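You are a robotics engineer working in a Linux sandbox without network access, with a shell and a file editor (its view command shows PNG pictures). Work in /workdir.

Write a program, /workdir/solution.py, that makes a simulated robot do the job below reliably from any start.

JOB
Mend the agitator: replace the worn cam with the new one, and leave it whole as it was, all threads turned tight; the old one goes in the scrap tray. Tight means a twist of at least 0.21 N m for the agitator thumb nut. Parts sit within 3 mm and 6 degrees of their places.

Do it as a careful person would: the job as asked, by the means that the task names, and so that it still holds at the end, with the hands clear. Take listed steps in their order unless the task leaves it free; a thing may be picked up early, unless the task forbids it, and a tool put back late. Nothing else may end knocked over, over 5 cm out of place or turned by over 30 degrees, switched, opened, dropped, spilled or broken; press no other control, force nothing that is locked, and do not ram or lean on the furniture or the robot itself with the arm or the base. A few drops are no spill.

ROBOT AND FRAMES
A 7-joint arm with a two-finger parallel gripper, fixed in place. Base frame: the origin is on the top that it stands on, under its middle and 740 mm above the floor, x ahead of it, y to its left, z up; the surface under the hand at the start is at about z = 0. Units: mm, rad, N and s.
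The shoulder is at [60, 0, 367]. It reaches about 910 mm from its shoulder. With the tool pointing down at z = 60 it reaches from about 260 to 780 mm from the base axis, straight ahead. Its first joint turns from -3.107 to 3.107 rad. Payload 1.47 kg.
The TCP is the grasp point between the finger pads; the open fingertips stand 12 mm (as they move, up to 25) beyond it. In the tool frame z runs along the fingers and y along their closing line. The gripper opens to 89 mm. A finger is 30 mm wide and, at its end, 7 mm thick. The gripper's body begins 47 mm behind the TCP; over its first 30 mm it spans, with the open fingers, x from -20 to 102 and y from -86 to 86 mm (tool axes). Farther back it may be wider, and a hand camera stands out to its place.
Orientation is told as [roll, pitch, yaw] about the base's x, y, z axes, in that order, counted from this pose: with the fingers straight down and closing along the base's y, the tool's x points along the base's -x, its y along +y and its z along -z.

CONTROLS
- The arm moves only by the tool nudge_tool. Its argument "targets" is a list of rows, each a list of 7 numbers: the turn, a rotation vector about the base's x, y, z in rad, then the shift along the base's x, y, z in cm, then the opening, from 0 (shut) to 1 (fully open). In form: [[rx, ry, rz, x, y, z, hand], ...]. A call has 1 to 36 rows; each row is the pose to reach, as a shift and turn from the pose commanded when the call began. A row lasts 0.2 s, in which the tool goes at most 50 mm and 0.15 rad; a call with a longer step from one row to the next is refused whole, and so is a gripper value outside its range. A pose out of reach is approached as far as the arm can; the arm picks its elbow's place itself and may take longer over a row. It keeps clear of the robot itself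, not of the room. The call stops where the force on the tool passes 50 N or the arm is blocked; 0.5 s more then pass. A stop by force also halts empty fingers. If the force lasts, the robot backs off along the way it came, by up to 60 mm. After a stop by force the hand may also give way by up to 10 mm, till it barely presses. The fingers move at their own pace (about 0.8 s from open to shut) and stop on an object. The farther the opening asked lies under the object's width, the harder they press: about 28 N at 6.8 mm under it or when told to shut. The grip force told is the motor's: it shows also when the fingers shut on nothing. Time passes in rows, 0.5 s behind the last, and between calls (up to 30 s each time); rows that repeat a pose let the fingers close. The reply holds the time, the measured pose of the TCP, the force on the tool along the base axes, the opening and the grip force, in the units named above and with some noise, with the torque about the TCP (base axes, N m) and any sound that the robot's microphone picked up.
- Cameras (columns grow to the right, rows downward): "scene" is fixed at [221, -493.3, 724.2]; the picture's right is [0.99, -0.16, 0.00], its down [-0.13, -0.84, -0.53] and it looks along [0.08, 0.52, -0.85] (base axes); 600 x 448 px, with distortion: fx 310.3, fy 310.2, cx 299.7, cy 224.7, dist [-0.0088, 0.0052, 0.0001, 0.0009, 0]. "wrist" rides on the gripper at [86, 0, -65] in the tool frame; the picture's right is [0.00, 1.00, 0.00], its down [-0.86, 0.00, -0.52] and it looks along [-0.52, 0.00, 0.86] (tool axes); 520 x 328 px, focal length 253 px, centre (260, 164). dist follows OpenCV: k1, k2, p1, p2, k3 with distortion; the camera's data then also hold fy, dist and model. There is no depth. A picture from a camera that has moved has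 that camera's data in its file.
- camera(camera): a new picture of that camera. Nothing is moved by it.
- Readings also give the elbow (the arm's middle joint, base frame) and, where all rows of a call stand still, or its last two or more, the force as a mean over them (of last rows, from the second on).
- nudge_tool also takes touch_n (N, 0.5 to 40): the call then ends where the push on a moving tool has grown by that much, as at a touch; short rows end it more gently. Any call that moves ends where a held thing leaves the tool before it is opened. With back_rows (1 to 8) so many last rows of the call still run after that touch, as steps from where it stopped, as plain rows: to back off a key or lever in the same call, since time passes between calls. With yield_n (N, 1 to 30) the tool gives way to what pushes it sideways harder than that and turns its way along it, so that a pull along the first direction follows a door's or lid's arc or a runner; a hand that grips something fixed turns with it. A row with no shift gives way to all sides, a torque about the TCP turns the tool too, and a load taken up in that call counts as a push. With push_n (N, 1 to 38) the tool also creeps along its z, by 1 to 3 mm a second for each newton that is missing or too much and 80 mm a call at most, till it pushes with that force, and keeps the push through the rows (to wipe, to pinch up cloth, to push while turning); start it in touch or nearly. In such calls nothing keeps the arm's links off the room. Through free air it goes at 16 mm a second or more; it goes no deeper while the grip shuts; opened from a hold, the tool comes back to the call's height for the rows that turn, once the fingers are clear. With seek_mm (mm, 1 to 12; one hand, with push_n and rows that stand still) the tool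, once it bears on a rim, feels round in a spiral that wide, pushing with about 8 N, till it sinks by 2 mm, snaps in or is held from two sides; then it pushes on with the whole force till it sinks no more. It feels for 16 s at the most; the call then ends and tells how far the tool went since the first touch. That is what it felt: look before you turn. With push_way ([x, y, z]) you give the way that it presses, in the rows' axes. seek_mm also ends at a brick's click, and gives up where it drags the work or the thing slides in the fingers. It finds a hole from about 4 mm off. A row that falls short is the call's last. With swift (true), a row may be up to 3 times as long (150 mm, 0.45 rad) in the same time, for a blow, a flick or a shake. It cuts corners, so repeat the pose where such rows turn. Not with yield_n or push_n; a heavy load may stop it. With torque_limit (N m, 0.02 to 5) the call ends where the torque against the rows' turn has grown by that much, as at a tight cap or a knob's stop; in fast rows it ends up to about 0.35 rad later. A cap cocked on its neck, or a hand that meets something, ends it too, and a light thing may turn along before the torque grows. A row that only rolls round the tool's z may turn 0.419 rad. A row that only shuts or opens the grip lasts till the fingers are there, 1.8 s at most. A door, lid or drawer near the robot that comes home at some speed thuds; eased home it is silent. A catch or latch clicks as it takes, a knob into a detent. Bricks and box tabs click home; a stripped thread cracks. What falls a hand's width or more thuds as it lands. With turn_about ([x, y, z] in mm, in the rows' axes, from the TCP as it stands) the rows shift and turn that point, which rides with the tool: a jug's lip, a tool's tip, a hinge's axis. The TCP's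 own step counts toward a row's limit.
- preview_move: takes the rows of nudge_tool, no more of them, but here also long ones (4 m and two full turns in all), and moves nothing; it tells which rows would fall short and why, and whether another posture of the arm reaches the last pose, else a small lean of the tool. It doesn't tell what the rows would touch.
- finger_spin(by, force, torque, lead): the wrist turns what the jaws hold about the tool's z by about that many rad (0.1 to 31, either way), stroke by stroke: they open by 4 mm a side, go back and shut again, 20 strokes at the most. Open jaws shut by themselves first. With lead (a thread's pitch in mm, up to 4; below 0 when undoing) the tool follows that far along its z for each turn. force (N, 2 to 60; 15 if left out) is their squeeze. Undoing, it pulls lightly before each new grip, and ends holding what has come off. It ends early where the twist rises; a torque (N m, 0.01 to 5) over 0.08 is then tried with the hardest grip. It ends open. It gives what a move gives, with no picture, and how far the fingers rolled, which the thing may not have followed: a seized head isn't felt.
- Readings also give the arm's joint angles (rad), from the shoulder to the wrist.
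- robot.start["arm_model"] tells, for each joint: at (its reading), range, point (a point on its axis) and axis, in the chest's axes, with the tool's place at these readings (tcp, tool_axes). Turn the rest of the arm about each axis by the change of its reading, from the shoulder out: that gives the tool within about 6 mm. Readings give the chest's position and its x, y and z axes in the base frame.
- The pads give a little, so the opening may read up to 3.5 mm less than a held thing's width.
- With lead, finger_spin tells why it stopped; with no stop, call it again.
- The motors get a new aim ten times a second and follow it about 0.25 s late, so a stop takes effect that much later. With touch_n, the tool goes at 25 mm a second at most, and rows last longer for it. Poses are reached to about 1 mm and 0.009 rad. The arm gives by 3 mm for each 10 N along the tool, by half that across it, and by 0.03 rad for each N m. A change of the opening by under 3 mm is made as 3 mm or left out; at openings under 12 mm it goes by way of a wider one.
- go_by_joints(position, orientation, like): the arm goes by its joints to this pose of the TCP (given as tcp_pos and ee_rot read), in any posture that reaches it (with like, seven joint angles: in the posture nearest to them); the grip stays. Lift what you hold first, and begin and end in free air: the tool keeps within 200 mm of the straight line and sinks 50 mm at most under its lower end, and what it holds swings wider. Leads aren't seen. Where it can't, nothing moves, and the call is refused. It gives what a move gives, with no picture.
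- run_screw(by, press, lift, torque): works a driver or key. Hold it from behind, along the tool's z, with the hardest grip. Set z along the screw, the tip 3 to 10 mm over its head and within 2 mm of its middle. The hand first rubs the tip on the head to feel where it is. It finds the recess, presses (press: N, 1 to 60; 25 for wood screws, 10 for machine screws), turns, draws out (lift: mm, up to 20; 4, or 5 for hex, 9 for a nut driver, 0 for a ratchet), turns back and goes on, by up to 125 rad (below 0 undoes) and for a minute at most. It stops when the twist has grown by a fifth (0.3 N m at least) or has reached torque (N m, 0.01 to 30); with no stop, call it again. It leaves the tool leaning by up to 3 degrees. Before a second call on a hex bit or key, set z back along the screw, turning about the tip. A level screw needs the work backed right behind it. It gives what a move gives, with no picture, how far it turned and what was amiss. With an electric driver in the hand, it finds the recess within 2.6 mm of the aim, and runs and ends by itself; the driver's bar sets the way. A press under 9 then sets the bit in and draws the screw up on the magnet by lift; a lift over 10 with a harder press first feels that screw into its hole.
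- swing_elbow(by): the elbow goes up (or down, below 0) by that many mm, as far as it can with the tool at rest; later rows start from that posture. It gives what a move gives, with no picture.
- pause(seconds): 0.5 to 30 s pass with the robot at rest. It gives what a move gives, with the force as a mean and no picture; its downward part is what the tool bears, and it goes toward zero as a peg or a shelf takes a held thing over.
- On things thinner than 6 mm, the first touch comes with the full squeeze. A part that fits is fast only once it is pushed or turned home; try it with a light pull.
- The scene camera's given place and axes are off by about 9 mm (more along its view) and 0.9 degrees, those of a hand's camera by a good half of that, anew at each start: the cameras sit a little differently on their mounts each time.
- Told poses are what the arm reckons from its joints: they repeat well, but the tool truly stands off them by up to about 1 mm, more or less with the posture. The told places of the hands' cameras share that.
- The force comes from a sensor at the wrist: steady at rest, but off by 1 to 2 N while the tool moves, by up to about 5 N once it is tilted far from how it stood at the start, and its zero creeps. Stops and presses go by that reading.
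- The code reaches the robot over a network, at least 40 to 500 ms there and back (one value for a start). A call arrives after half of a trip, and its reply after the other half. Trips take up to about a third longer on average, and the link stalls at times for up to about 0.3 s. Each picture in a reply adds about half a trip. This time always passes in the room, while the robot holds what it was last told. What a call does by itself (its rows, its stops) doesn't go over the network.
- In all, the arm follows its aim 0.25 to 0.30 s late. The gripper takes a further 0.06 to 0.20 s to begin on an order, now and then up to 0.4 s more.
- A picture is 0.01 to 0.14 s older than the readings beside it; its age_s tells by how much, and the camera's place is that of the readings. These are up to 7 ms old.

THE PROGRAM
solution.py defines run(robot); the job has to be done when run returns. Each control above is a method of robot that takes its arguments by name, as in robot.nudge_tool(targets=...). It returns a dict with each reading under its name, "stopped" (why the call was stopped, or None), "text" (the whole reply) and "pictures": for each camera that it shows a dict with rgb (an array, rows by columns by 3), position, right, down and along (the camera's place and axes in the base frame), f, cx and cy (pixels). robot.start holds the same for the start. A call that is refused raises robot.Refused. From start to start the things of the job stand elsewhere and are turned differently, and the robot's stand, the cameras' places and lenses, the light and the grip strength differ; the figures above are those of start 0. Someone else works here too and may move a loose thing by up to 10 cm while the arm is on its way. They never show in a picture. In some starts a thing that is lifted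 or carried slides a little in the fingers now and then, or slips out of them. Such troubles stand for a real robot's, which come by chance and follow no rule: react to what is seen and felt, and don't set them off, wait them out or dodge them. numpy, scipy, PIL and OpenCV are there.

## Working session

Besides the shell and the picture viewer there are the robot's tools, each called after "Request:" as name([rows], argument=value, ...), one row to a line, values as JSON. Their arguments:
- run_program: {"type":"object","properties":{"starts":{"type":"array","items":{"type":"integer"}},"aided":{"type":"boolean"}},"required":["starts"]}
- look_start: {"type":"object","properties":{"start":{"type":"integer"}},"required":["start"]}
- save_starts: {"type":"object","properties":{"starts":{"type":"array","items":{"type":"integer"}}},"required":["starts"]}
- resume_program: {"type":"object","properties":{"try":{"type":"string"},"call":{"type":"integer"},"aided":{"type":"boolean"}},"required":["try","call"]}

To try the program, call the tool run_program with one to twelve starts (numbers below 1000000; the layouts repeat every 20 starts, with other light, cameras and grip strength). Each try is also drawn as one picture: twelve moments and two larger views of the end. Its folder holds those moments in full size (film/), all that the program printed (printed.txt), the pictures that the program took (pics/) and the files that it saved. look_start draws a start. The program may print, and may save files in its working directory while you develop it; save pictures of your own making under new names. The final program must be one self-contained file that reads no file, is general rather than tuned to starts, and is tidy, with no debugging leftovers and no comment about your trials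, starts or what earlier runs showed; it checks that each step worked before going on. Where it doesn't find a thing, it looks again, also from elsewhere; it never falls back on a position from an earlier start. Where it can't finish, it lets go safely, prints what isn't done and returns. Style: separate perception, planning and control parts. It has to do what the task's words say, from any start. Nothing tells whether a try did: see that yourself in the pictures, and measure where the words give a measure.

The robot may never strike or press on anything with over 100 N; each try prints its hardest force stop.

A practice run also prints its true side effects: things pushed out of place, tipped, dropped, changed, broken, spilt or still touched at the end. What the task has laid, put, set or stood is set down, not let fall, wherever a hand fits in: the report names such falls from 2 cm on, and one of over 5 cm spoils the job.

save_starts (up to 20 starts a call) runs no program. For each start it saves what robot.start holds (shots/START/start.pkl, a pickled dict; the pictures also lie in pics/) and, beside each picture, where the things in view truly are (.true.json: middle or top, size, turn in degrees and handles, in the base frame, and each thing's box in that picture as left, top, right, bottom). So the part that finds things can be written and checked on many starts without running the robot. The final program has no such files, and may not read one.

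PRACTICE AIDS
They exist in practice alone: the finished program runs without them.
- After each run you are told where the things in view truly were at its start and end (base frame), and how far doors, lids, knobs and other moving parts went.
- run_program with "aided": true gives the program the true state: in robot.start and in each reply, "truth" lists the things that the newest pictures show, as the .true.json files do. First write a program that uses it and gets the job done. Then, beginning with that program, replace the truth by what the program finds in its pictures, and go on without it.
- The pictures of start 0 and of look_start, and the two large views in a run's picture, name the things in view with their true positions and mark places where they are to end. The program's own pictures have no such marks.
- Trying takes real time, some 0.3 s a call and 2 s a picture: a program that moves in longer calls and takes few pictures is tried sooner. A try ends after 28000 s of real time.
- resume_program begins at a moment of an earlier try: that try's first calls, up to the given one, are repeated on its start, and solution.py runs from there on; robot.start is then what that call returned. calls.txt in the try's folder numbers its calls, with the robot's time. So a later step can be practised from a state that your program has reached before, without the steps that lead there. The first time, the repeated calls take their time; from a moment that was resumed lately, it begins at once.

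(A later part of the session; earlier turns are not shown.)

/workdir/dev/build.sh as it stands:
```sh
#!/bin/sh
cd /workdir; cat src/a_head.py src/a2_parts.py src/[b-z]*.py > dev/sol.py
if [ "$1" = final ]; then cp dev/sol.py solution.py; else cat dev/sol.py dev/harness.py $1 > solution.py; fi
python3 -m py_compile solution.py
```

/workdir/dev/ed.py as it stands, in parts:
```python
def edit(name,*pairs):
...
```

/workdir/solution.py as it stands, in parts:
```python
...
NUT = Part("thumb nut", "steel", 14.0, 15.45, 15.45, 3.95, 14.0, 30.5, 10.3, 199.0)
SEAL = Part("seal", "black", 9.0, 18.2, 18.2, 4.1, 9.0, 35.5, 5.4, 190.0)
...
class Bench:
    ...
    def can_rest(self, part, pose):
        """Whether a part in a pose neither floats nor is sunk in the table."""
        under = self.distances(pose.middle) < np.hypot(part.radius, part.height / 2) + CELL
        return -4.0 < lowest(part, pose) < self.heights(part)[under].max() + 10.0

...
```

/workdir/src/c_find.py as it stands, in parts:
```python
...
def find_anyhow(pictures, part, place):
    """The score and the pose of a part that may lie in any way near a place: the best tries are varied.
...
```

```bash
cd /workdir && cat src/f_job.py
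```

```text
# ======================================================================================
# Control: handling parts
# ======================================================================================

SQUEEZE = 12.0                # the opening asked lies this far under a part's width
ATTEMPTS = 6


class Handler:
    """Looks for parts, takes them, carries them and sets them down."""

    def __init__(self, robot):
        self.robot = robot
        self.arm = Arm(robot)
        self.mount, self.gains = np.zeros(6), np.ones(3)
        self.bench = None
        self.held = None          # the part in the fingers
        self.grip = None          # its pose in the tool frame
        self.grip_yaws = {}       # the yaw at which each part was let go
        self.lost = {}            # where each part that is missing was last
        self.cup_sure = True      # whether it is known which end of the cup is its top

    @property
    def axis(self):
        return self.bench.board.middle

    @property
    def held_pose(self):
        return self.grip.out_of(self.arm.position, self.arm.axes)

    # ---- moving ----

    def route(self, position, axes, extra=0.0):
        """Poses from over the aim to over a goal, high enough to pass everything between them."""
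        arm, bench = self.arm, self.bench
        way = [(arm.aim, arm.aim_axes)] + arm.path(position, axes, 20.0)
        hand = np.vstack([hand_points(FULL_OPENING), hand_points(20.0)]
                         + ([outline(self.held, self.grip)] if self.held else []))
        height = 0.0
        for _ in range(2):
            height = max(height, bench.travel_height(way, hand, self.held) + extra)
            way = [(bench.waypoint(at_height(point, max(point[2], height)), turned), turned) for point, turned in way]
        return way

    def fly(self, position, axes, extra=0.0):
        """Go up, and across to over a pose."""
        arm = self.arm
        first, *_, last = self.route(position, axes, extra)
        if np.linalg.norm(first[0] - arm.aim) > 4:
            arm.move(*first)
        arm.move(*last)
        if gap(arm.position, last[0]) > 20:
            raise NoWay("a place is out of the arm's reach")

    def travel(self, position, axes):
        """Go to a pose over everything that is in the way."""
        arm = self.arm
        if gap(arm.aim, position) > 10 or np.linalg.norm(turn_vector(axes @ arm.aim_axes.T)) > 0.1:
            self.fly(position, axes)
        arm.move(position, axes)

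    def tidy_elbow(self, goal):
        """Before going to a goal, bring back an elbow that has drifted; that is done high up in free air."""
        arm = self.arm
        if arm.drift > (0.45 if gap(arm.aim, goal) > 160 and not self.held else 0.95):
            place = SHOULDER + heading(bearing(arm.aim)) * max(gap(arm.aim, SHOULDER), SWING_RADIUS)
            place[2] = self.bench.stack_top(self.held) + 100.0 + (self.held.height if self.held else 0.0)
            self.fly(place, tool_axes(easy_yaw(place)), 60.0)
            if arm.drift > 0.25:
                arm.straighten()

    def approach(self, plans, purpose):
        """Go to over one of the best plans that has a free way which the robot says it can follow."""
        arm = self.arm
        if plans:
            self.tidy_elbow(plans[0].position)
        for rank in np.unique(1.4 ** np.arange(17) // 1).astype(int):
            for plan in plans[rank - 1:rank]:
                route = self.route(plan.over, plan.axes)
                samples = route[::max(5, len(route) // 25)] + route[-1:] + [(plan.position, plan.axes)]
                if self.bench.way_is_free(route[-1][0], plan, self.held) and arm.can_reach(samples):
                    arm.opening = arm.opening if self.held else plan.opening
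                    self.travel(plan.over, plan.axes)
                    return plan
        raise NoWay(f"the arm finds no way to {purpose}")

    # ---- looking ----

    def look(self):
        arm = self.arm
        arm.bob()
        shot = self.robot.camera(camera="wrist")["pictures"]["wrist"]
        picture = Picture(shot, self.mount, self.gains, self.bench and self.axis)
        for shape in finger_boxes(arm.width) + ([outline(self.held, self.grip)] if self.held else []):
            picture.hide(arm.position + shape @ arm.axes.T)
        return picture

    def look_at(self, place, distance, yaw=None):
        yaw = easy_yaw(place) if yaw is None else yaw
        self.approach(self.bench.plan_views(place, distance, yaw, self.held), "look at a place")
        return self.look()

    def views_of(self, place, distance):
        """Pictures of a place from three sides, as far as the arm can bring it into view."""
        side = np.sign(self.arm.roll) or 1.0
        pictures = []
        for roll in (2.0, 0.0, -2.0):
            with suppress(NoWay):
                pictures.append(self.look_at(place, distance, easy_yaw(place) + side * roll))
        return pictures

    def survey(self):
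        """Find the agitator, calibrate the hand camera on it and map the table around it."""
        views, self.mount, axis = self.find_agitator()
        self.gains = white_gains(views, axis)
        for view in views:
            view.remount(self.mount)
            view.rebalance(self.gains)
        self.bench = bench = Bench(Plate(axis, board_yaw(views, axis)))
        trays = sorted(filter(None, map(find_tray, views)), key=lambda tray: not tray[1])
        bench.tray = trays[0][0] if trays else None
        bench.set_table(bare_top(views, axis, bench.cells))
        for part in (WORN_CAM, SEAL, NUT, CUP):
            bench.poses[part] = standing(part, axis, part.seat)
        for place in likely_places(views, NEW_CAM, bench.surface())[:1]:
            bench.poses[NEW_CAM] = standing(NEW_CAM, place, 0.0)

    def find_agitator(self):
        """Views of the agitator, the hand camera's mount and the agitator's axis."""
        arm = self.arm
        pictures = [Picture(shot) for shot in self.robot.start["pictures"].values()]
        for way in sorted((-1.3, -0.65, 0.0, 0.65, 1.3, 0.0), key=lambda way: abs(way - bearing(arm.position))):
            guess = spot_agitator(pictures)
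            arm.move(at_height(arm.aim, max(arm.aim[2], 400.0)))
            if guess is not None:
                views = self.circle_around(guess)
                found = calibrate(views, guess)
                if found:
                    return views, *found
            position = at_height(SHOULDER + 370 * heading(way), 460.0)
            arm.move(at_height(arm.aim, 420.0))
            arm.move(position, tool_axes(easy_yaw(position), 0.45))
            pictures = [self.look(), Picture(self.robot.camera(camera="scene")["pictures"]["scene"])]
        raise Trouble("the agitator was not found")

    def circle_around(self, place):
        """Pictures all round from high over a place, then from close over the cup."""
        arm = self.arm
        side = np.sign(arm.roll) or 1.0
        views = []
        for roll, aside, height in ((2.2, 0, 420), (0.75, 0, 420), (-0.75, 0, 420), (-2.2, 0, 420),
                                    (-1.8, 0, 295), (1.8, 0, 295), (0, -35, 295), (0, 35, 295)):
            axes = tool_axes(easy_yaw(place) + side * roll)
            arm.move(within_reach(at_height(place, height) + aside * axes[:, 1], axes), axes)
            if roll == 0.75 and arm.drift > 0.4:
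                arm.straighten()
            views.append(self.look())
        return views

    def locate_tray(self):
        """Look at the tray till all of it is seen; if it is not where it was, look around for it."""
        bench = self.bench
        lookouts = bench.lookouts(self.axis)
        while lookouts:
            for _ in range(3 if bench.tray else 0):
                found = find_tray(self.look_at(bench.tray.middle, 400.0))
                if not found:
                    break
                bench.tray, whole = found
                if whole:
                    return
            for bench.tray, whole in filter(None, map(find_tray, self.views_of(lookouts.pop(0), 480.0))):
                if whole:
                    return
        raise Trouble("the scrap tray was not found")

    def locate(self, part):
        """Make sure where a loose part is: look where it was last, then all around. Give pictures of it."""
        pose = self.bench.poses.get(part)
        pictures = []
        if pose is not None and pose.upright:
            picture = self.look_at(pose.middle, 175.0 + part.height / 2, self.grip_yaws.get(part))
            pictures = [picture] * self.see_standing(picture, part, 50.0)
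        elif pose is not None:
            pictures = self.inspect(part, pose.middle, pose.axis)
        pictures = pictures or self.search(part)
        if part is CUP and not self.cup_sure and self.bench.poses[CUP].upright:
            self.check_cup_way_up()
        return pictures

    def see_standing(self, picture, part, reach):
        """Whether a part stands within reach of where it should; its place is noted."""
        seen = find_standing(picture, part, self.bench.poses[part], reach)
        if seen is not None:
            self.bench.poses[part] = seen
        return seen is not None

    def lose(self, part):
        if part in self.bench.poses:
            self.lost[part] = self.bench.poses.pop(part).middle

    def search(self, part):
        """Look over the table for a missing part, and closely at whatever may be it."""
        bench, tried = self.bench, []
        self.lose(part)
        last = self.lost.get(part, self.axis + STUD_TOP * UP)
        pictures = self.inspect(part, last, UP) if last[2] < AUGER_FOOT else []
        if pictures:
            return pictures
        others = [pose.middle for other, pose in bench.poses.items() if not bench.on_shaft(other)]
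        for lookout in bench.lookouts(last):
            views = self.views_of(lookout, 480.0)
            places = [place for place in likely_places(views, part, bench.surface())
                      if sum(gap(place, old) < 15 for old in tried + 2 * others) < 2]
            for place in places[:3]:
                score, pose = find_anyhow(views, part, place)
                pictures = self.inspect(part, pose.middle, UP) if score > 0.33 else []
                if pictures:
                    return pictures
                tried.append(place)
        raise Trouble(f"the {part.name} was not found")

    def inspect(self, part, place, likely_axis):
        """Find how a part lies near a place; give the pictures that show it, if it is there."""
        pictures = self.views_of(place, 170.0 + part.height)
        score, pose = find_anyhow(pictures, part, place)
        if score < 0.53 or not self.bench.can_rest(part, pose) or is_look_alike(pictures, part, pose, score):
            return []
        if (part.flat and pose.axis[2] < 0) or (part is CUP and pose.axis @ likely_axis < 0):
            pose.axis = -pose.axis
        self.cup_sure &= part is not CUP
        self.bench.poses[part] = pose
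        self.lost.pop(part, None)
        return pictures

    def feel_cup_floor(self):
        """Put the shut fingers into the standing cup; tell whether they meet its floor where it should be."""
        arm, middle = self.arm, self.bench.poses[CUP].middle
        rim = middle[2] + CUP.height / 2 + tip_reach(0.0)
        plans = [Plan(0.0, at_height(middle, rim + 6), tool_axes(yaw), 20.0, 20.0) for yaw in yaws_at(middle, arm.yaw)]
        plan = self.approach(self.bench.ranked(plans, CUP), "reach into the softener cup")
        arm.jaws(0.0)
        arm.settle(plan.position, plan.axes, 0.6)
        arm.lower(rim - CUP_DEPTH - 7, 1.5)
        return abs(arm.position[2] - (rim - CUP_DEPTH)) < 4.0

    def check_cup_way_up(self):
        """Both ends of the cup look alike, but its floor is nearer to its top."""
        pose = self.bench.poses[CUP]
        if in_reach(pose.middle + 150 * UP, tool_axes(easy_yaw(pose.middle))):
            pose.axis = UP if self.feel_cup_floor() else -UP
            self.cup_sure = True
            self.arm.rise(CUP_DEPTH + 25)

    def check_grip(self, picture):
        """Measure anew how the held part sits in the fingers; tell whether its top is seen there."""
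        arm, seen = self.arm, None
        if -0.3 < upright_lean(self.grip) < 0.75:
            seen = find_in_hand(picture, self.held, self.held_pose, arm.axes[:, 1])
        if seen is not None and np.abs(outline(self.held, seen) - outline(self.held, self.held_pose)).max() > 0.6:
            self.grip = seen.into(arm.position, arm.axes)
        return seen is not None

    # ---- taking and letting go ----

    def reach_round(self, part, plan):
        """From over a part, lower the open fingers round it; tell whether they got there."""
        arm = self.arm
        position = grasp_position(part, self.bench.poses[part], plan.axes)
        arm.settle(at_height(position, arm.aim[2] - 5), plan.axes, 0.5)
        above = arm.aim
        if arm.lower(position[2], 2.5) and arm.position[2] > position[2] + part.depth / 3:
            arm.move(above, step=20.0)
            return False
        return True

    def close_on(self, part):
        arm, pose = self.arm, self.bench.poses[part]
        expected = grip_width(part, pose, arm.axes)
        askew = np.ptp(outline(part, pose) @ arm.axes[:, 1])
        if not expected - 5.0 < arm.jaws(expected - SQUEEZE) < askew + 3.5:
            self.lose(part)
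            raise Trouble(f"the fingers missed the {part.name}")
        self.note_grip(part, pose)

    def note_grip(self, part, pose):
        """Note how a part sits in the fingers while it still rests at the height of pose."""
        arm = self.arm
        grip = gripped(pose, arm.position, arm.axes)
        if pose.upright:
            picture = self.look()
            seen = find_standing(picture, part, grip.out_of(arm.position, arm.axes), 4.0)
            if seen is not None:
                grip = fit_pose([picture], part, seen, 2.0, 0.1, 0.001).into(arm.position, arm.axes)
        self.held, self.grip, arm.load = part, grip, arm.width

    def draw_up(self):
        """Lift the held part slowly off the table, or till it is clear of the shaft."""
        pose = self.held_pose
        clear = self.bench.stack_top(self.held) + 20 if gap(pose.middle, self.axis) < AUGER_RADIUS else 0.0
        self.arm.rise(max(clear - lowest(self.held, pose), 20.0), 8.0)

    def let_go(self, floor):
        """Open the fingers and lift them off a part that rests at a height."""
        arm, part = self.arm, self.held
        pose = self.bench.poses[part] = settled(part, self.held_pose, floor)
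        self.grip_yaws[part], self.held = arm.yaw, None
        arm.jaws(arm.width + 12)
        arm.rise(outline(part, pose)[:, 2].max() + 45.0 - arm.position[2], 15.0)

    def drag_out(self, part):
        """Press on a part that the jaws cannot get round, and drag it to where there is more room."""
        arm, pose = self.arm, self.bench.poses[part]
< truncated lines 314-325 >
...ANS[0]):
        """Take a loose part, however it lies. A last look from just over it shows that it is still there."""
        bench, tried = self.bench, []
        for _ in range(ATTEMPTS):
            pictures = self.locate(part)
            plans = [plan for plan in bench.plan_grasps(part, self.grip_yaws.get(part), least_lean)
                     if all(np.linalg.norm(plan.axes - axes) > 0.5 for axes in tried)]
            try:
                plan = self.approach(plans, f"take the {part.name}")
            except NoWay:
                self.drag_out(part)
                tried.clear()
                continue
            tried.append(plan.axes)
            if bench.poses[part].upright:
                pictures.append(self.look())
                if not self.see_standing(pictures[-1], part, 3.0):
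                    self.lose(part)
                    continue
                bench.poses[part] = fit_pose(pictures, part, bench.poses[part], 3.0, 1.0, 0.001)
            if self.reach_round(part, plan):
                self.close_on(part)
                self.draw_up()
                return
        raise Trouble(f"the {part.name} could not be picked up")

    def set_down(self, spots, leeway=8.0):
        """Lower the held part on to one of the spots; tell whether it came to bear there and was let go."""
        arm, part = self.arm, self.held
        self.approach(self.bench.plan_puts(part, self.grip, arm.width, spots), f"set the {part.name} down")
        self.check_grip(self.look())
        floor = spots[0][1][2]
        z = arm.position[2] + floor - lowest(part, self.held_pose)
        if not (arm.lower(z + 6, 5.0, 4.0) or arm.lower(z - leeway)) or arm.position[2] > z + leeway:
            arm.rise(40.0)
            return False
        self.let_go(floor)
        return True

    def park(self):
        """Set the held part down on a free piece of the table, and see that it is there."""
        part, blocked = self.held, []
        while not self.set_down(self.bench.parking_spots(part, blocked), 8.0 + 3 * len(blocked)):
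            blocked.append(self.held_pose.middle)
            if len(blocked) == ATTEMPTS:
                raise Trouble(f"there is no room to set the {part.name} down")
        if self.bench.poses[part].upright and not self.see_standing(self.look(), part, 25.0):
            self.locate(part)

    def fetch(self, part):
        """Take a part squarely from above; one that lies, or is far off, is first stood up nearby."""
        for _ in range(ATTEMPTS):
            self.pick_up(part)
            if self.bench.poses[part].upright and abs(upright_lean(self.grip)) < 0.05:
                return
            self.park()
        raise Trouble(f"the {part.name} cannot be taken squarely")

    def clear_hand(self):
        """After a mishap: set down what is still held, and bring the empty hand up."""
        arm = self.arm
        arm.load = None
        arm.wait(2.0)
        arm.relax()
        if self.held and arm.width < arm.opening + 3.0:
            self.bench.poses[self.held] = self.held_pose
            self.lose(self.held)
            self.held = None
        if self.held:
            arm.load = arm.width
            self.draw_up()
            self.park()
        elif arm.opening > 0:
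            arm.jaws(arm.width + 12)
        arm.rise(50.0)


# ======================================================================================
# Control: the job
# ======================================================================================

STROKE = 6 * KNURL
TIGHT = 0.21                  # N m


class Mender(Handler):
    """The steps of the repair. Each can be begun again after a mishap, with an empty hand."""

    def __init__(self, robot):
        super().__init__(robot)
        self.fitted = {WORN_CAM, SEAL, NUT, CUP}
        self.flats = None         # a yaw at which the jaws sit squarely on the knurled parts
        self.home_yaws = {}       # the yaw at which each part came off
        self.dogs = 0.0           # the direction of the worn cam's dogs

    def persist(self, step):
        """Do a step; after a mishap empty the hand, find what is missing and begin it again."""
        for attempt in range(ATTEMPTS):
            try:
                if attempt:
                    self.clear_hand()
                    for part in list(self.lost):
                        self.locate(part)
                step()
                return
            except (Trouble, self.robot.Refused) as mishap:
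                last = mishap
        raise Trouble(str(last))

    def see_dogs(self):
        """The direction of the held cam's dogs."""
        picture = self.look()
        self.check_grip(picture)
        return dog_turn(picture, self.held_pose)

    # ---- taking apart ----

    def reach_fitted(self, part, axes):
        plan = grasp_plan(part, self.bench.poses[part], axes, 24.0)
        self.tidy_elbow(plan.position)
        self.arm.opening = plan.opening
        self.travel(plan.over, axes)
        if not self.reach_round(part, plan):
            raise Trouble(f"something is in the way of the {part.name}")

    def lift_off(self, part, lean=0.0):
        """Draw a part up off the shaft."""
        if part is NUT:
            self.unscrew_nut()
        else:
            self.reach_fitted(part, tool_axes(yaws_at(self.axis, self.flats)[0], lean))
            self.close_on(part)
        self.fitted.remove(part)
        self.home_yaws[part] = self.arm.yaw
        self.draw_up()

    def remove(self, part):
        """Take a part off the agitator and stand it on the table."""
        if part in self.fitted:
            self.lift_off(part)
        elif self.bench.on_shaft(part):
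            self.pick_up(part)
        if self.held:
            self.park()

    def feel_flats(self):
        """Find a yaw at which the jaws close farthest on the nut."""
        arm = self.arm
        yaws, widths = arm.yaw + KNURL * np.arange(3) / 3, []
        for yaw in yaws:
            arm.move(arm.aim, tool_axes(yaw))
            widths.append(arm.jaws(NUT.width - SQUEEZE))
            arm.jaws(NUT.width + 12)
        wave = np.sum((widths - np.mean(widths)) * np.exp(2j * np.pi * yaws / KNURL))
        return np.angle(-wave) * KNURL / (2 * np.pi)

    def regrip_nut(self, rise, yaw):
        """Open the jaws, turn them to a yaw and grip the nut as if it stood that far over its seat."""
        arm, axes = self.arm, tool_axes(yaw)
        if arm.opening < NUT.width:
            arm.jaws(NUT.width + 12)
        arm.settle(grasp_position(NUT, standing(NUT, self.axis, NUT.seat + rise), axes), axes, 0.6)
        if abs(arm.jaws(NUT.width - SQUEEZE) - NUT.width) > 3.0:
            raise Trouble("the fingers missed the thumb nut")

    def holds_fast(self):
        """Pull lightly on what the fingers grip; if it holds, come back down."""
        arm = self.arm
        before = arm.position[2]
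        arm.bob(3.0, still=2)
        if arm.position[2] - before > 1.3:
            return False
        arm.bob(-3.0)
        return True

    def unscrew_nut(self):
        """Turn the nut back, stroke by stroke, till it follows a light pull."""
        arm = self.arm
        self.reach_fitted(NUT, tool_axes(easy_yaw(self.axis) - STROKE / 2))
        flats = self.feel_flats()
        self.flats = flats if self.flats is None else self.flats
        pose = self.bench.poses[NUT]
        for _ in range(20):
            self.regrip_nut(lowest(NUT, pose) - NUT.seat, yaws_at(self.axis, flats)[0] - STROKE / 2)
            grip = gripped(pose, arm.position, arm.axes)
            if arm.screw(STROKE, self.axis, 0.14):
                raise Trouble("the thumb nut does not turn")
            if not self.holds_fast():
                self.note_grip(NUT, grip.out_of(arm.position, arm.axes))
                return
            pose.middle[2] = min(pose.middle[2] + PITCH * STROKE / (2 * np.pi), STUD_TOP + NUT.height / 2)
        raise Trouble("the thumb nut does not come off")

    def scrap_worn_cam(self):
        """Draw the worn cam off the shaft and lay it in the tray."""
        bench = self.bench
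        self.locate_tray()
        for _ in range(ATTEMPTS):
            if WORN_CAM in self.fitted:
                self.lift_off(WORN_CAM, bench.lean_for_tray())
                self.dogs = self.see_dogs()
            elif not self.held:
                self.pick_up(WORN_CAM, bench.lean_for_tray() or LEANS[0])
            laid = self.set_down(bench.tray_spots()) and self.locate(WORN_CAM)
            self.locate_tray()
            if laid and bench.in_tray(WORN_CAM):
                return
        raise Trouble("the worn cam could not be laid in the tray")

    # ---- putting together ----

    def hold_over_shaft(self, yaw):
        """Bring the held part upright to just over the shaft; give the TCP's height at which it can sink no more."""
        arm, part = self.arm, self.held
        foot = self.bench.stack_top(part) + 3
        axes = tool_axes(yaw, upright_lean(self.grip))
        self.tidy_elbow(self.axis)
        self.travel(standing(part, self.axis, foot + 20).middle - axes @ self.grip.middle, axes)
        if not self.check_grip(self.look()):
            raise Trouble(f"the {part.name} has shifted in the fingers")
        axes = tool_axes(yaw, upright_lean(self.grip))
        position = standing(part, self.axis, foot).middle - axes @ self.grip.middle
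        arm.settle(position, axes, 0.3)
        return max(position[2] - foot + part.seat, max(part.seat, AUGER_TOP) + tip_reach(arm.width))

    def work_down(self, seated):
        """Lower the held part along the shaft, feeling for the way where it catches.

        The rubber seal springs out of the jaws if it is pressed on the cam, so it stops just short.
        """
        arm = self.arm
        goal, force = (seated + 2.5, 3.0) if self.held is SEAL else (seated - 3.0, 7.0)
        for _ in range(4):
            if arm.lower(goal, 1.0, force) and arm.position[2] > seated + 3.5:
                arm.push(force, 4, seek_mm=4.0)
                arm.relax()
            if arm.position[2] <= seated + 3.5:
                return
        raise Trouble(f"the {self.held.name} does not go down to its seat")

    def see_seated(self, part):
        """Make sure by a picture that a part sits on its seat."""
        self.bench.poses[part] = seat = standing(part, self.axis, part.seat)
        seen = find_standing(self.look(), part, seat, 6.0)
        if seen is None or gap(seen.middle, seat.middle) > 2.0:
            pictures = self.inspect(part, seat.middle, UP)
            seen = self.bench.poses[part]
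            if not (pictures and seen.upright and np.linalg.norm(seen.middle - seat.middle) < 2.5):
                raise Trouble(f"the {part.name} is not on its seat")

    def slide_on(self, part):
        """Fetch a part and slide it down over the shaft to its seat, turned as it was before."""
        arm = self.arm
        self.fetch(part)
        if part is NEW_CAM:
            self.home_yaws[part] = yaws_at(self.axis, arm.yaw + self.dogs - self.see_dogs(), np.pi / 2)[0]
        self.work_down(self.hold_over_shaft(self.home_yaws[part]))
        self.let_go(part.seat)
        self.see_seated(part)

    def start_nut(self, yaw):
        """Set the nut on the stud and turn it till it withstands a light pull."""
        arm = self.arm
        self.fetch(NUT)
        for _ in range(3):
            seated = self.hold_over_shaft(yaw)
            arm.lower(seated + 3, 0.7, 2.5)
            arm.bob(-0.8)
            arm.screw(-STROKE, self.held_pose.middle, 0.14)
            if self.holds_fast():
                self.held, arm.load = None, None
                self.fitted.add(NUT)
                self.bench.poses[NUT] = standing(NUT, self.axis, NUT.seat)
                return
        raise Trouble("the thumb nut does not catch the thread")

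    def tighten(self):
        """Turn on in small steps; tell whether the twist has stayed well over what is asked."""
        arm = self.arm
        twists = [0.0]
        for _ in range(24):
            arm.screw(-0.03, self.axis, 0.015)
            twists.append(arm.reading["moment"][2])
            if min(twists[-2:]) > 1.5 * TIGHT and twists[-1] > 1.9 * TIGHT:
                return True
        return np.convolve(twists, np.ones(3) / 3).max() > 1.4 * TIGHT

    def screw_nut(self):
        """Run the nut down, stroke by stroke, and tighten it."""
        arm = self.arm
        flats = easy_yaw(self.axis) + STROKE / 2
        if NUT in self.fitted:
            self.reach_fitted(NUT, tool_axes(flats))
            flats = self.feel_flats()
        else:
            self.start_nut(flats)
        for _ in range(20):
            self.regrip_nut(0.8, yaws_at(self.axis, flats)[0] + STROKE / 2)
            if arm.screw(-STROKE, self.axis, 0.105, torque_limit=0.18) and self.tighten():
                break
            flats = arm.yaw
        else:
            raise Trouble("the thumb nut does not come tight")
        arm.jaws(NUT.width + 20)
        arm.rise(35.0)
        self.see_seated(NUT)

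    def snap_cup(self):
        """Set the cup on, and press on its floor with the shut fingers till it snaps home."""
        arm = self.arm
        arm.heard = ""
        self.slide_on(CUP)
        if not self.feel_cup_floor():
            self.cup_sure = False
            raise Trouble("the fingers do not meet the softener cup's floor")
        for force in (15.0, 23.0, 31.0, 38.0):
            if "snap" not in arm.heard:
                arm.push(force, 7)
        for _ in range(4):
            if "snap" not in arm.heard and arm.reading["force"][2] < 43.0:
                arm.bob(-1.0, still=2)
        arm.relax()
        arm.rise(CUP_DEPTH + 30, 10.0)
        arm.jaws(FULL_OPENING)
        if "snap" not in arm.heard.split("pop")[-1]:
            raise Trouble("the softener cup did not snap home")
        self.see_seated(CUP)
        arm.rise(50.0)


def run(robot):
    mender = Mender(robot)
    steps = [("find the agitator", mender.survey),
             ("take off the softener cup", lambda: mender.remove(CUP)),
             ("take off the thumb nut", lambda: mender.remove(NUT)),
             ("take off the seal", lambda: mender.remove(SEAL)),
             ("put the worn cam in the scrap tray", mender.scrap_worn_cam),
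             ("fit the new cam", lambda: mender.slide_on(NEW_CAM)),
             ("put the seal back", lambda: mender.slide_on(SEAL)),
             ("tighten the thumb nut", mender.screw_nut),
             ("press the softener cup home", mender.snap_cup)]
    for index, (_, step) in enumerate(steps):
        try:
            mender.persist(step)
        except Trouble as trouble:
            with suppress(Trouble, robot.Refused):
                mender.clear_hand()
            print(f"Stopped: {trouble}. Not done: {'; '.join(name for name, _ in steps[index:])}.")
            return
    print("The agitator is mended.")
```

```bash
cd /workdir && cat src/a_head.py src/a2_parts.py
```

```text
"""Mend the agitator: swap its worn cam for the new one and put it together again.

Lengths are in mm, angles in rad, places in the robot's base frame unless said otherwise.
"""
from contextlib import suppress
from dataclasses import dataclass, field, replace
from functools import cache, cached_property
from itertools import product

import cv2
import numpy as np
from scipy import ndimage
from scipy.optimize import least_squares
from scipy.spatial.transform import Rotation

# ======================================================================================
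# Geometry
# ======================================================================================

UP = np.array([0.0, 0.0, 1.0])
TOOL_DOWN = np.diag([-1.0, 1.0, -1.0])
SHOULDER = np.array([60.0, 0.0, 367.0])
FULL_OPENING = 89.0


class Trouble(Exception):
    """A step did not work."""


class NoWay(Trouble):
    """The arm cannot get to where it is needed."""


def turn(vector):
    return Rotation.from_rotvec(vector).as_matrix()


def turn_vector(matrix):
    return Rotation.from_matrix(matrix).as_rotvec()


def unit(vectors):
    return vectors / np.maximum(np.linalg.norm(vectors, axis=-1, keepdims=True), 1e-12)


def turn_between(a, b):
    """The shortest turn that takes the unit vector a to b, or to each of an array of them."""
    normal = np.cross(a, b) + [1e-10, 0.0, 0.0]
    return turn(unit(normal) * np.arctan2(np.linalg.norm(normal, axis=-1), b @ a)[..., None])


def wrap(angle, period=2 * np.pi):
    return (angle + period / 2) % period - period / 2


def heading(angle):
    return np.array([np.cos(angle), np.sin(angle), 0.0])


def at_height(point, z):
    return np.array([point[0], point[1], z], float)


def gap(a, b):
    """The level distance between two points."""
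    return float(np.hypot(a[0] - b[0], a[1] - b[1]))


def direction(vector):
    return np.arctan2(vector[1], vector[0])


def bearing(point):
    """The direction of a point from the shoulder."""
    return direction(point - SHOULDER)


def spread_out(points, costs, distance, count):
    """Up to count of the cheapest points that lie a distance apart, as (cost, point)."""
    costs, chosen = np.array(costs, float), []
    while len(chosen) < count and np.isfinite(costs).any():
        best = np.argmin(costs)
        chosen.append((costs[best], points[best]))
        costs[np.linalg.norm((points - points[best])[:, :2], axis=1) < distance] = np.inf
    return chosen


def tool_axes(yaw, lean=0.0):
    """The tool pointing down, leaning about its closing line; above 0 the camera rises."""
    return turn(yaw * UP) @ turn([0.0, lean, 0.0]) @ TOOL_DOWN


def yaw_and_swing(axes):
    """Split tool axes into a yaw and the turn vector that then leans the tool."""
    swing = turn_between(UP, -axes[:, 2])
    return direction(-axes[:, 0] @ swing), turn_vector(swing)


def easy_yaw(point):
    """The yaw at which the wrist joint is in the middle of its range."""
    return bearing(point) + np.pi


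def tip_reach(opening):
    """How far the fingertips stand beyond the TCP; the fingers swing on 55 mm links."""
    return np.sqrt(55.0 ** 2 - (opening / 2 - 9.0) ** 2) - 30.0


# ======================================================================================
# The things of the job
# ======================================================================================

@dataclass(frozen=True)
class Part:
    """A round part of the agitator."""
    name: str
    colour: str
    height: float
    radius: float        # of its top
    foot_radius: float
    hole: float          # radius of its bore
    band: float          # how far down from the top its wall has its colour
    width: float         # what the jaws read on it
    depth: float         # how far the fingertips go down its side; they must keep off the part under it
    seat: float          # height of its foot on the agitator

    @property
    def flat(self):
        """Whether it is a disc that is the same on both faces."""
        return self.height < self.radius


CUP = Part("softener cup", "blue", 76.0, 29.0, 29.0, 25.8, 76.0, 58.0, 33.0, 176.0)
NUT = Part("thumb nut", "steel", 14.0, 15.45, 15.45, 3.95, 14.0, 30.5, 10.3, 199.0)
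SEAL = Part("seal", "black", 9.0, 18.2, 18.2, 4.1, 9.0, 35.5, 5.4, 190.0)
WORN_CAM = Part("worn cam", "ochre", 34.0, 21.4, 19.4, 8.25, 12.0, 42.0, 10.5, 156.0)
NEW_CAM = Part("new cam", "green", 34.0, 21.4, 19.4, 8.25, 12.0, 42.0, 11.0, 156.0)

BOARD_HALF, BOARD_TOP = 115.0, 16.0
SKIRT_RADIUS, SKIRT_EDGE = 100.0, 20.0
AUGER_RADIUS, AUGER_FOOT, AUGER_TOP = 48.0, 86.0, 176.0
STUD_TOP = 206.5
PITCH = 1.25
CUP_DEPTH = 30.0              # from its rim to its floor; from its foot it is deeper
KNURL = np.pi / 5             # the grip on a knurled rim repeats after this turn
TRAY_HALF, TRAY_FLOOR, TRAY_RIM = np.array([80.0, 60.0]), 4.0, 30.0


@dataclass
class Pose:
    """Where a part is: its middle, and its axis from foot to top."""
    middle: np.ndarray
    axis: np.ndarray = field(default_factory=UP.copy)

    @property
    def tilt(self):
        return float(np.arccos(np.clip(self.axis[2], -1, 1)))

    @property
    def upright(self):
        return self.tilt < 0.1

    def into(self, position, axes):
        return Pose((self.middle - position) @ axes, self.axis @ axes)

    def out_of(self, position, axes):
        return Pose(position + axes @ self.middle, axes @ self.axis)


def standing(part, place, floor):
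    return Pose(at_height(place, floor + part.height / 2))


@dataclass
class Plate:
    """Where the agitator's board or the tray stands."""
    middle: np.ndarray
    yaw: float

    def local(self, points):
        return (np.asarray(points)[..., :2] - self.middle[:2]) @ turn(self.yaw * UP)[:2, :2]

    def covers(self, points, half):
        return np.all(np.abs(self.local(points)) <= half, axis=-1)


# The plate that the robot stands on, and the places and radii of the mast and the arm's column on it.
STAND, STAND_HALF = Plate(np.array([0.0, 43.0, 0.0]), 0.0), np.array([139.0, 175.0])
STAND_FOOT, STAND_TOP = 65.0, 100.0
POSTS = ((np.array([-97.0, 176.0]), 42.0), (SHOULDER[:2], 65.0))


def ring(radius, z=0.0, count=48):
    """Points on a level circle about the z axis."""
    angles = np.arange(count) * 2 * np.pi / count
    return np.column_stack([radius * np.cos(angles), radius * np.sin(angles), np.full(count, z)])


def outline(part, pose):
    """Points on the rims of a part's top and foot."""
    rims = np.vstack([ring(part.radius, part.height / 2, 24), ring(part.foot_radius, -part.height / 2, 24)])
    return pose.middle + rims @ turn_between(UP, pose.axis).T


def lowest(part, pose):
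    return outline(part, pose)[:, 2].min()


def sight_lines(eye, points, heights):
    """Where the lines from points up to an eye pass some heights; NaN for a height under its point."""
    rises = np.where(heights > points[..., 2:], heights - points[..., 2:], np.nan)
    slopes = (eye - points)[..., :2] / (eye - points)[..., 2:]
    return points[..., None, :2] + rises[..., None] * slopes[..., None, :]


def out_of_sight(axis, eye, points, margin=0.0):
    """Which points the agitator's auger, or the robot's stand and posts, may hide from an eye over them."""
    past_auger = sight_lines(eye, points, np.linspace(AUGER_FOOT + 15, AUGER_TOP - 15, 3)) - axis[:2]
    past_stand = sight_lines(eye, points, np.array([STAND_FOOT, STAND_TOP]))
    hidden = (np.any(np.linalg.norm(past_auger, axis=-1) < AUGER_RADIUS + margin, axis=-1)
              | STAND.covers(past_stand, STAND_HALF + margin).any(axis=-1))
    lines = (eye - points)[..., :2]
    for post, radius in POSTS:
        offsets = post - points[..., :2]
        shares = np.clip(np.sum(offsets * lines, axis=-1) / (np.sum(lines ** 2, axis=-1) + 1e-9), 0, 1)
        hidden |= np.linalg.norm(offsets - shares[..., None] * lines, axis=-1) < radius + margin
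    return hidden


def box(xs, ys, zs, step):
    """Points that fill a box."""
    sides = [np.linspace(a, b, int(np.ceil(abs(b - a) / step)) + 1) for a, b in (xs, ys, zs)]
    return np.stack(np.meshgrid(*sides), -1).reshape(-1, 3)


def finger_boxes(opening):
    """The fingers and their knuckles, in the tool frame."""
    half = opening / 2
    return [shape for side in (-1, 1) for shape in (
        box((-15, 15), (side * half, side * (half + 11)), (-20, tip_reach(opening)), 8),
        box((-18, 18), (side * half, side * (half + 42)), (-75, -18), 12))]
```

```bash
cd /workdir && cat src/c_find.py; diff keep/src_057/c_find.py src/c_find.py
```

```text
# ======================================================================================
# Perception: things
# ======================================================================================

@dataclass
class Rims:
    """Points on the edges of a round thing, from its middle, with the faces that meet there.

    Points that have no face lie on its wall, which shows as an edge where it is seen edge on,
    and all over if it is ribbed.
    """
    points: np.ndarray
    tangents: np.ndarray
    faces: np.ndarray
    walls: np.ndarray
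    ribbed: bool = False

    @classmethod
    def round(cls, edges, count):
        """edges: (radius, height over the middle, end: +1 top, -1 foot or 0 wall, is it an outer edge)."""
        rows = []
        for radius, height, end, outer in edges:
            spokes = ring(1.0, 0.0, count if radius > 10 else count // 2)
            ups = np.tile(UP, (len(spokes), 1))
            rows.append([spokes * radius + UP * height, np.cross(UP, spokes) if end else ups,
                         end * ups, spokes if outer else end * ups])
        return cls(*(np.vstack(column) for column in zip(*rows)))

    @classmethod
    def of(cls, part, axis, count=32, wall=()):
        """The rims of a part, for one axis or an array of them, and its wall at some shares of its height."""
        half = part.height / 2
        rims = cls.round([(part.radius, half, 1, True), (part.hole, half, 1, False),
                          (part.foot_radius, -half, -1, True), (part.hole, -half, -1, False)]
                         + [(part.radius, half - share * part.band, 0, True) for share in wall], count)
        frames = np.swapaxes(turn_between(UP, axis), -1, -2)
        columns = rims.points, rims.tangents, rims.faces, rims.walls
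        return cls(*(column @ frames for column in columns), ribbed=part is NUT)

    def drawn(self, picture, middles):
        """The rims' pixels, their normals and which of them show, for one middle or an array of them."""
        points = np.asarray(middles)[..., None, :] + self.points
        sight = unit(picture.position - points)
        face, wall, run = (np.sum(sight * way, -1) for way in (self.faces, self.walls, self.tangents))
        side_on = (abs(run) < 0.6) & (wall > -0.2) & ((wall < 0.2) | self.ribbed)
        facing = np.where(self.faces.any(axis=-1), (face > 0.15) | (wall > 0.25), side_on)
        pixels = picture.project(points)
        along = unit(picture.project(points + 0.1 * self.tangents) - pixels)
        return pixels, along[..., ::-1] * [1, -1], facing & picture.shows(pixels)


def rim_scores(picture, rims, middles):
    """How well the picture's edges run along the rims, up to 1, for each of many middles.

    All directions of the rims count alike, so that straight edges alone score nothing.
    """
    pixels, normals, shown = rims.drawn(picture, middles)
    doubled = (normals @ [1, 1j]) ** 2
    usual = (doubled * shown).sum(axis=-1, keepdims=True) / (shown.sum(axis=-1, keepdims=True) + 1)
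    weights = shown * (1 - (doubled * usual.conj()).real)
    agreement = (doubled * (sample(picture.grain, pixels) @ [1, -1j])).real
    return (agreement * weights).sum(axis=-1) / np.maximum(weights.sum(axis=-1), 24.0)


def rim_edges(picture, rims, middle, reach):
    """Pair the rim points with the edges near them: points, edge pixels, normals."""
    pixels, normals, shown = rims.drawn(picture, middle)
    edges, contrast = nearest_edges(picture, pixels, normals, reach)
    clear = shown & (contrast > 0.012)
    return rims.points[clear], edges[clear], normals[clear]


def grid_around(middle, reach, step):
    return middle + box((-reach, reach), (-reach, reach), (0, 0), step)


def colour_share(picture, colour, points):
    """The share of the points (the last axis but one) that are seen to have a colour."""
    pixels = picture.project(points)
    return (sample(picture.mask(colour), pixels) * picture.shows(pixels)).mean(axis=-1)


def spot_agitator(pictures):
    """The rough place of the whole agitator: a blue cup over a white skirt on a wooden board."""
    places = box((-900, 900), (-900, 900), (0, 0), 8)
    cup = np.vstack([ring(18, z, 4) for z in (190, 215, 240)])
    skirt = ring(75, 35, 10)
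    board = ring(110, BOARD_TOP, 12)
    total, best = np.zeros(len(places)), np.zeros(len(places))
    for picture in pictures:
        blue, white, wood = (colour_share(picture, colour, places[:, None] + points)
                             for colour, points in (("blue", cup), ("white", skirt), ("board", board)))
        score = (blue + 0.1) * (white + 0.1) * (wood + 0.1)
        total += score
        best = np.maximum(best, score)
    k = np.argmax(total)
    return places[k] if best[k] > 0.15 else None


def calibrate(views, guess):
    """The hand camera's mount and the agitator's axis, from views of the cup and the skirt.

    The far views come first: they bring the mount near enough to find the cup in the near ones.
    """
    top = CUP.seat + CUP.height
    cup = [(CUP.radius, top, 1, True), (CUP.hole, top, 1, False)]
    skirt = [(SKIRT_RADIUS, SKIRT_EDGE, 1, True)]
    all_rims = Rims.round(cup + skirt + [(CUP.radius, CUP.seat, -1, True)], 72)
    spread = np.array([0.01, 0.01, 0.01, 6.0, 6.0, 6.0, 30.0, 30.0])
    start = np.r_[np.zeros(6), guess[:2]]

    def solve(state, pairs, scale):
        def misfit(values):
            for view in views:
                view.remount(values[:6])
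            axis = at_height(values[6:], 0)
            return np.concatenate([np.sum((view.project(axis + points) - pixels) * normals, axis=1)
                                   for view, points, pixels, normals in pairs] + [(values - start) / spread])
        fit = least_squares(misfit, state, x_scale=spread, loss="cauchy", f_scale=scale)
        return fit.x, float(np.median(np.abs(misfit(fit.x))))

    def search(view, edges, state, reach):
        rims = Rims.round(edges, 36)
        places = grid_around(at_height(state[6:], 0), reach, reach / 36)
        return (view, rims.points, *rims.drawn(view, places[np.argmax(rim_scores(view, rims, places))])[:2])

    state, error = start, np.inf
    far = [view for view in views if view.position[2] > top + 170]
    for stage, reach in ((far, 54.0), (views, 18.0)):
        state, _ = solve(state, [search(view, edges, state, reach) for view in stage for edges in (cup, skirt)], 3.0)
        for pixels in (2.5, 1.5):
            axis = at_height(state[6:], 0)
            state, error = solve(state, [(view, *rim_edges(view, all_rims, axis, pixels)) for view in stage], 0.4)
    return (state[:6], at_height(state[6:], 0)) if error < 0.4 else None


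def white_gains(views, axis):
    """Colour gains that make the agitator's skirt a warm white."""
    seen = []
    for view in views:
        pixels = view.project(axis + ring(80, 35))
        seen.append(sample(np.asarray(view.shot["rgb"]), pixels)[view.shows(pixels)])
    white = np.median(np.vstack(seen), axis=0)
    return white.mean() / white * [1.02, 1.01, 0.97]


def board_yaw(views, axis):
    """The turn of the square board, within a quarter turn."""
    edge = np.array([turn(k * np.pi / 2 * UP) @ [BOARD_HALF, along, 0.0]
                     for k in range(4) for along in np.linspace(-108, 108, 19)])
    yaws = np.radians(np.arange(-45.0, 45.0))
    score = np.zeros(len(yaws))
    for scale, sign in ((0.96, 1), (1.06, -1)):
        points = at_height(axis, BOARD_TOP) + np.array([edge @ turn(-yaw * UP) for yaw in yaws]) * scale
        score += sign * sum(colour_share(view, "board", points) for view in views)
    return float(yaws[np.argmax(ndimage.gaussian_filter1d(score, 1.5, mode="wrap"))])


def bare_top(views, axis, cells):
    """Which cells are seen to be bare table: those as brown as the top around the board."""
    distance = np.linalg.norm(cells - axis, axis=-1)
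    bare = np.zeros(distance.shape, bool)
    for view in views:
        seen = view.sees(cells)
        near = seen & (distance > 170) & (distance < 260)
        if not near.any():
            continue
        rgb = sample(cv2.GaussianBlur(view.smooth, (0, 0), 1.5), view.project(cells))
        hue = wrap(cv2.cvtColor(rgb, cv2.COLOR_RGB2HSV)[..., 0], 360)
        hue -= np.median(hue[near])
        redness = rgb[..., 0] - rgb[..., 1]
        redness /= max(np.median(redness[near]), 1e-3)
        bare |= seen & (hue > -60) & (hue < 10) & (redness > 0.45) & (redness < 2.2)
    labels, _ = ndimage.label(ndimage.binary_opening(ndimage.binary_closing(bare), iterations=2))
    return labels == np.bincount(labels[(distance < 260) & (labels > 0)], minlength=1).argmax()


def find_tray(picture):
    """The red tray and whether all of it is in view, or None."""
    patches = blobs(ndimage.binary_opening(picture.mask("red"), iterations=2), 150)
    best = None
    for pixels in patches:
        points = picture.on_level(pixels, TRAY_RIM - 6)[:, :2]
        (x, y), sides, degrees = cv2.minAreaRect(points.astype(np.float32))
        if min(sides) < 35 or max(sides) > 220 or gap((x, y), picture.position) > 700:
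            continue
        yaw = np.radians(degrees) + (np.pi / 2 if sides[1] > sides[0] else 0.0)
        error = np.abs(np.sort(sides)[::-1] - 2 * TRAY_HALF).max()
        if best is None or error < best[0]:
            best = error, Plate(np.array([x, y, 0.0]), yaw)
    return best and (best[1], best[0] < 16)


def standing_scores(picture, part, middles):
    """How much it looks as if a part stood at each of many middles, by its rims and its top's colour."""
    top = ring((part.radius + part.hole) / 2, part.height / 2, 12)
    colour = np.minimum(colour_share(picture, part.colour, middles[:, None] + top) / 0.6, 1)
    return rim_scores(picture, Rims.of(part, UP), middles) * (0.7 + 0.3 * colour)


def find_standing(picture, part, guess, reach):
    """The part, standing as high as guess does and within reach of it, or None."""
    step = np.linalg.norm(guess.middle - picture.position) / picture.focal[0] * 1.3
    middles = grid_around(guess.middle, reach, step)
    rough = middles[np.argmax(standing_scores(picture, part, middles))]
    middles = grid_around(rough, 2 * step, step / 3)
    scores = standing_scores(picture, part, middles)
    return Pose(middles[np.argmax(scores)]) if scores.max() > 0.45 else None


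def fit_pose(pictures, part, guess, level, height, swing):
    """Fit a part's rims to the edges in the pictures; the last three tell how far guess may be off."""
    freedom = np.array([level, level, height, swing, swing, swing])
    state = np.zeros(6)

    def posed(values):
        return Pose(guess.middle + values[:3], turn(values[3:]) @ guess.axis)

    def misfit(values, pose, pairs):
        moved = posed(values)
        frame = turn_between(pose.axis, moved.axis)
        errors = np.concatenate([np.sum((picture.project(moved.middle + points @ frame.T) - pixels) * normals, 1)
                                 for picture, points, pixels, normals in pairs])
        return np.r_[1.5 * errors / (1 + (errors / 0.3) ** 2) ** 0.25, values / freedom]

    for reach in (2.0, 1.25):
        pose = posed(state)
        pairs = [(picture, *rim_edges(picture, Rims.of(part, pose.axis, 48), pose.middle, reach))
                 for picture in pictures]
        state = least_squares(misfit, state, x_scale=[1, 1, 1, 0.02, 0.02, 0.02], args=(pose, pairs)).x
    return posed(state)


def find_in_hand(picture, part, expected, closing_line):
    """A held part that may have slid or swung between the pads, or None if it is not seen there."""
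    steps = box((-10, 10), (0, 0), (-max(0.8 * part.depth, 11), 8), 0.5)
    middles = expected.middle + np.outer(steps[:, 0], np.cross(closing_line, UP)) + np.outer(steps[:, 2], UP)
    doubt = 0.08 * np.tanh(np.abs(steps[:, 0]) / 2) + 0.1 * np.tanh(np.linalg.norm(steps, axis=1) / 12)
    best = 0.3, None
    for swing in np.arange(-5, 6) / 10:
        axis = turn(closing_line * swing) @ expected.axis
        scores = rim_scores(picture, Rims.of(part, axis), middles) - doubt - 0.15 * np.sqrt(abs(swing))
        if scores.max() > best[0]:
            best = scores.max(), Pose(middles[np.argmax(scores)], axis)
    return best[1]


def patch_scores(picture, part, middles):
    """How much a patch of a part's colour and size stands out on all sides, at each of many middles."""
    inner = middles[:, None] + ring(0.3 * min(part.radius, part.height), 0.0, 6)
    outer = middles[:, None] + ring(np.hypot(part.radius, part.height / 2) + 7.0, 0.0, 12)
    inside, outside = (np.log(sample(picture.smooth, picture.project(points)) + 0.03) for points in (inner, outer))
    contrast = np.linalg.norm(outside - inside.mean(axis=1, keepdims=True), axis=-1)
    return colour_share(picture, part.colour, inner) * np.minimum(np.percentile(contrast, 20, axis=1), 0.5)


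def likely_places(pictures, part, surface):
    """The points over a surface that look most like a part: as a patch of colour, or as a ring."""
    places, costs = [], []
    for scores, rise in ((patch_scores, min(part.height, part.radius)), (standing_scores, part.height / 2)):
        middles = surface + rise * UP
        total, count = np.zeros(len(middles)), 0.5
        for picture in pictures:
            seen = picture.sees(middles)
            total[seen] += scores(picture, part, middles[seen])
            count = count + seen
        for cost, place in spread_out(middles, -total / count, 2 * part.radius, 4):
            places.append(place)
            costs.append(cost if cost < -0.08 else np.inf)
    return [place for _, place in spread_out(np.array(places), costs, part.radius, 8)]


def pose_scores(pictures, part, middles, axes):
    """How well each of many poses of a part fits the pictures, by its rims and its colour; 1 at best."""
    top = part.height / 2
    skin = np.vstack([ring((part.radius + part.hole) / 2, top, 16)]
                     + [ring(part.radius - 2, top - part.band * share, 16) for share in (0.2, 0.8)])
    points = middles[:, None] + skin @ np.swapaxes(turn_between(UP, axes), 1, 2)
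    rims = Rims.of(part, axes, 32, (0.25, 0.5, 0.75))
    return np.mean([colour_share(picture, part.colour, points) * (0.25 + 0.75 * rim_scores(picture, rims, middles))
                    for picture in pictures], axis=0)


def find_anyhow(pictures, part, place):
    """The score and the pose of a part that may lie in any way near a place: the best tries are varied.

    One of three pictures may show nothing of it, as something may stand in the way.
    """
    pictures = [picture for picture in pictures if picture.sees(place)]
    if not pictures:
        return 0.0, Pose(place)
    random, reach = np.random.default_rng(0), np.array([20.0, 20.0, 15.0]) + part.height / 5
    poses = np.c_[random.uniform(-reach, reach, (3000, 3)), random.normal(size=(3000, 3))]
    for spread in (5.0, 4.0, 3.0, 2.0, 1.5, 1.0, 0.7, 0.5, 0.3):
        poses = np.c_[np.clip(poses[:, :3], -reach, reach), unit(poses[:, 3:])]
        best = poses[np.argsort(-pose_scores(pictures, part, place + poses[:, :3], poses[:, 3:]))[:40]]
        varied = np.repeat(best, 15, axis=0) + random.normal(size=(600, 6)) * spread * np.repeat([1, 0.07], 3)
        varied[::4, 3:] *= -1
        varied[::5, :3] += varied[::5, 3:] * random.normal(size=(120, 1)) * part.height / 3
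        poses = np.vstack([best, varied])
    pose = fit_pose(pictures, part, Pose(place + best[0, :3], best[0, 3:]), 1.0, 1.0, 0.05)
    scores = sorted(pose_scores([picture], part, pose.middle[None], pose.axis[None])[0] for picture in pictures)
    return np.mean(scores[-2:] if scores[0] < 0.15 else scores), pose


def is_look_alike(pictures, part, pose, score):
    """Whether the seal fits better where the nut seems to be, or the nut where the seal seems to be."""
    if not part.flat:
        return False
    rival_score, rival = find_anyhow(pictures, SEAL if part is NUT else NUT, pose.middle)
    return rival_score > score and np.linalg.norm(rival.middle - pose.middle) < 9.5


def dog_turn(picture, pose):
    """The direction of a cam's four dogs, within a quarter turn; they are duller than its body."""
    angles = direction(picture.position - pose.middle) + np.radians(np.arange(-44.5, 45))
    spokes = np.array([heading(angle) for angle in angles])
    points = np.array([pose.middle + 18.0 * spokes + rise * UP for rise in (-10, -8, -6, -4)])
    dullness = -sample(picture.hsv[..., 1], picture.project(points)).mean(axis=0)
    return float(np.angle(np.sum(dullness * np.exp(4j * angles))) / 4)


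9c9,10
<     Points that have no face lie on its wall, which shows as an edge where it is seen edge on.
---
>     Points that have no face lie on its wall, which shows as an edge where it is seen edge on,
>     and all over if it is ribbed.
14a16
>     ribbed: bool = False
35c37,38
<         return cls(*(column @ frames for column in vars(rims).values()))
---
>         columns = rims.points, rims.tangents, rims.faces, rims.walls
>         return cls(*(column @ frames for column in columns), ribbed=part is NUT)
42c45,46
<         facing = np.where(self.faces.any(axis=-1), (face > 0.15) | (wall > 0.25), (abs(wall) < 0.2) & (abs(run) < 0.6))
---
>         side_on = (abs(run) < 0.6) & (wall > -0.2) & ((wall < 0.2) | self.ribbed)
>         facing = np.where(self.faces.any(axis=-1), (face > 0.15) | (wall > 0.25), side_on)
```

```bash
cd /workdir/dev && python3 - <<'E'
from ed import edit
edit('f_job.py',
("""        if score < 0.53 or not self.bench.can_rest(part, pose) or is_look_alike(pictures, part, pose, score):
""","""        if not (self.bench.can_rest(part, pose) and is_convincing(pictures, part, pose, score)):
"""))
edit('c_find.py',
('''def is_look_alike(pictures, part, pose, score):
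    """Whether the seal fits better where the nut seems to be, or the nut where the seal seems to be."""
    if not part.flat:
        return False
    rival_score, rival = find_anyhow(pictures, SEAL if part is NUT else NUT, pose.middle)
    return rival_score > score and np.linalg.norm(rival.middle - pose.middle) < 9.5
''','''def is_look_alike(pictures, part, pose, score):
    """Whether the seal fits better where the nut seems to be, or the nut where the seal seems to be."""
    rival_score, rival = find_anyhow(pictures, SEAL if part is NUT else NUT, pose.middle)
    return rival_score > score and np.linalg.norm(rival.middle - pose.middle) < 9.5


def is_convincing(pictures, part, pose, score):
    """Whether a fit is good enough to be the part; the shiny nut never fits as well as the others."""
    enough = 0.48 if part is NUT else 0.53
    return score > enough and not (part.flat and is_look_alike(pictures, part, pose, score))
'''))
E
cat ed.py; ls; cat t_nut2.py; cd ..; dev/build.sh final; awk 'length>120' solution.py; wc -l solution.py
```

```text
def edit(name,*pairs):
    p='/workdir/src/'+name; s=open(p).read()
    for x in pairs:
        if len(x)==2:
            assert s.count(x[0])==1,(name,s.count(x[0]),x[0]); s=s.replace(*x)
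        else:
            assert s.count(x[0])==1,(name,s.count(x[0]),x[0]); a=s.index(x[0]); b=s.index(x[1],a+1) if x[1] else len(s); s=s[:a]+x[2]+s[b:]
    open(p,'w').write(s)
body.py
build.sh
cal16.pkl
cal18.pkl
cal19.pkl
cal2.pkl
cal3.pkl
cal4.pkl
collect1.py
corner.py
crop.py
dr.sh
ed.py
edge.py
ev.sh
gym.py
gym2.py
harness.py
lay.py
lib0.py
m_s0.png
m_s1.png
m_w.png
mishaps.py
mkres.py
mont.py
mounts.py
nutcases.pkl
nutres.pkl
res.py
rk.py
robust.pkl
sheet.py
slips.py
sol.py
sum.sh
t_any.py
t_cal.py
t_edge.py
t_ext.py
t_fp.py
t_hand.py
t_hand2.py
t_map.py
t_marg.py
t_near.py
t_nut.py
t_nut2.py
t_path.py
t_q3.py
t_radii.py
t_rake.py
t_rake2.py
t_rise.py
t_rival.py
t_robust.py
t_scores.py
t_show.py
t_skirt.py
t_slide.py
t_spot.py
t_srch.py
t_stand.py
tab.py
tight.py
v.png
v2.png
verify.py
view.py
x1.py
x2.py
x3.py
x4.py
x5.py
x6.py
x7.py
x8.py
x9.py
zoom.py
import os,sys
os.environ['OMP_NUM_THREADS']=os.environ['OPENBLAS_NUM_THREADS']='1'
from sol import *
import pickle
from multiprocessing import Pool
cv2.setNumThreads(1)
C=pickle.load(open('nutcases.pkl','rb'))
def job(k):
    ok,name,shots,pl=C[k]; pics=[Picture(*s) for s in shots]; s,pose=find_anyhow(pics,NUT,pl)
    rim=[float(rim_scores(p,Rims.of(NUT,pose.axis,32,(.25,.5,.75)),pose.middle)) for p in pics]
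    return ok,name,s,pose,rim,k
R=Pool(2).map(job,range(len(C))); pickle.dump(R,open('nutres.pkl','wb'))
f=lambda r:f"{r[5]} {r[1]} {r[2]:.2f} rim{np.round(r[4],2)} z{r[3].middle[2]:.0f} tilt{r[3].tilt:.1f} low{lowest(NUT,r[3]):.0f}"
n=int(sys.argv[1])
print('TRUE'); [print(f(r)) for r in sorted([r for r in R if r[0]],key=lambda r:r[2])[:n]]
print('FALSE'); [print(f(r)) for r in sorted([r for r in R if not r[0] and lowest(NUT,r[3])>-4],key=lambda r:-r[2])[:n]]
1931 solution.py
```

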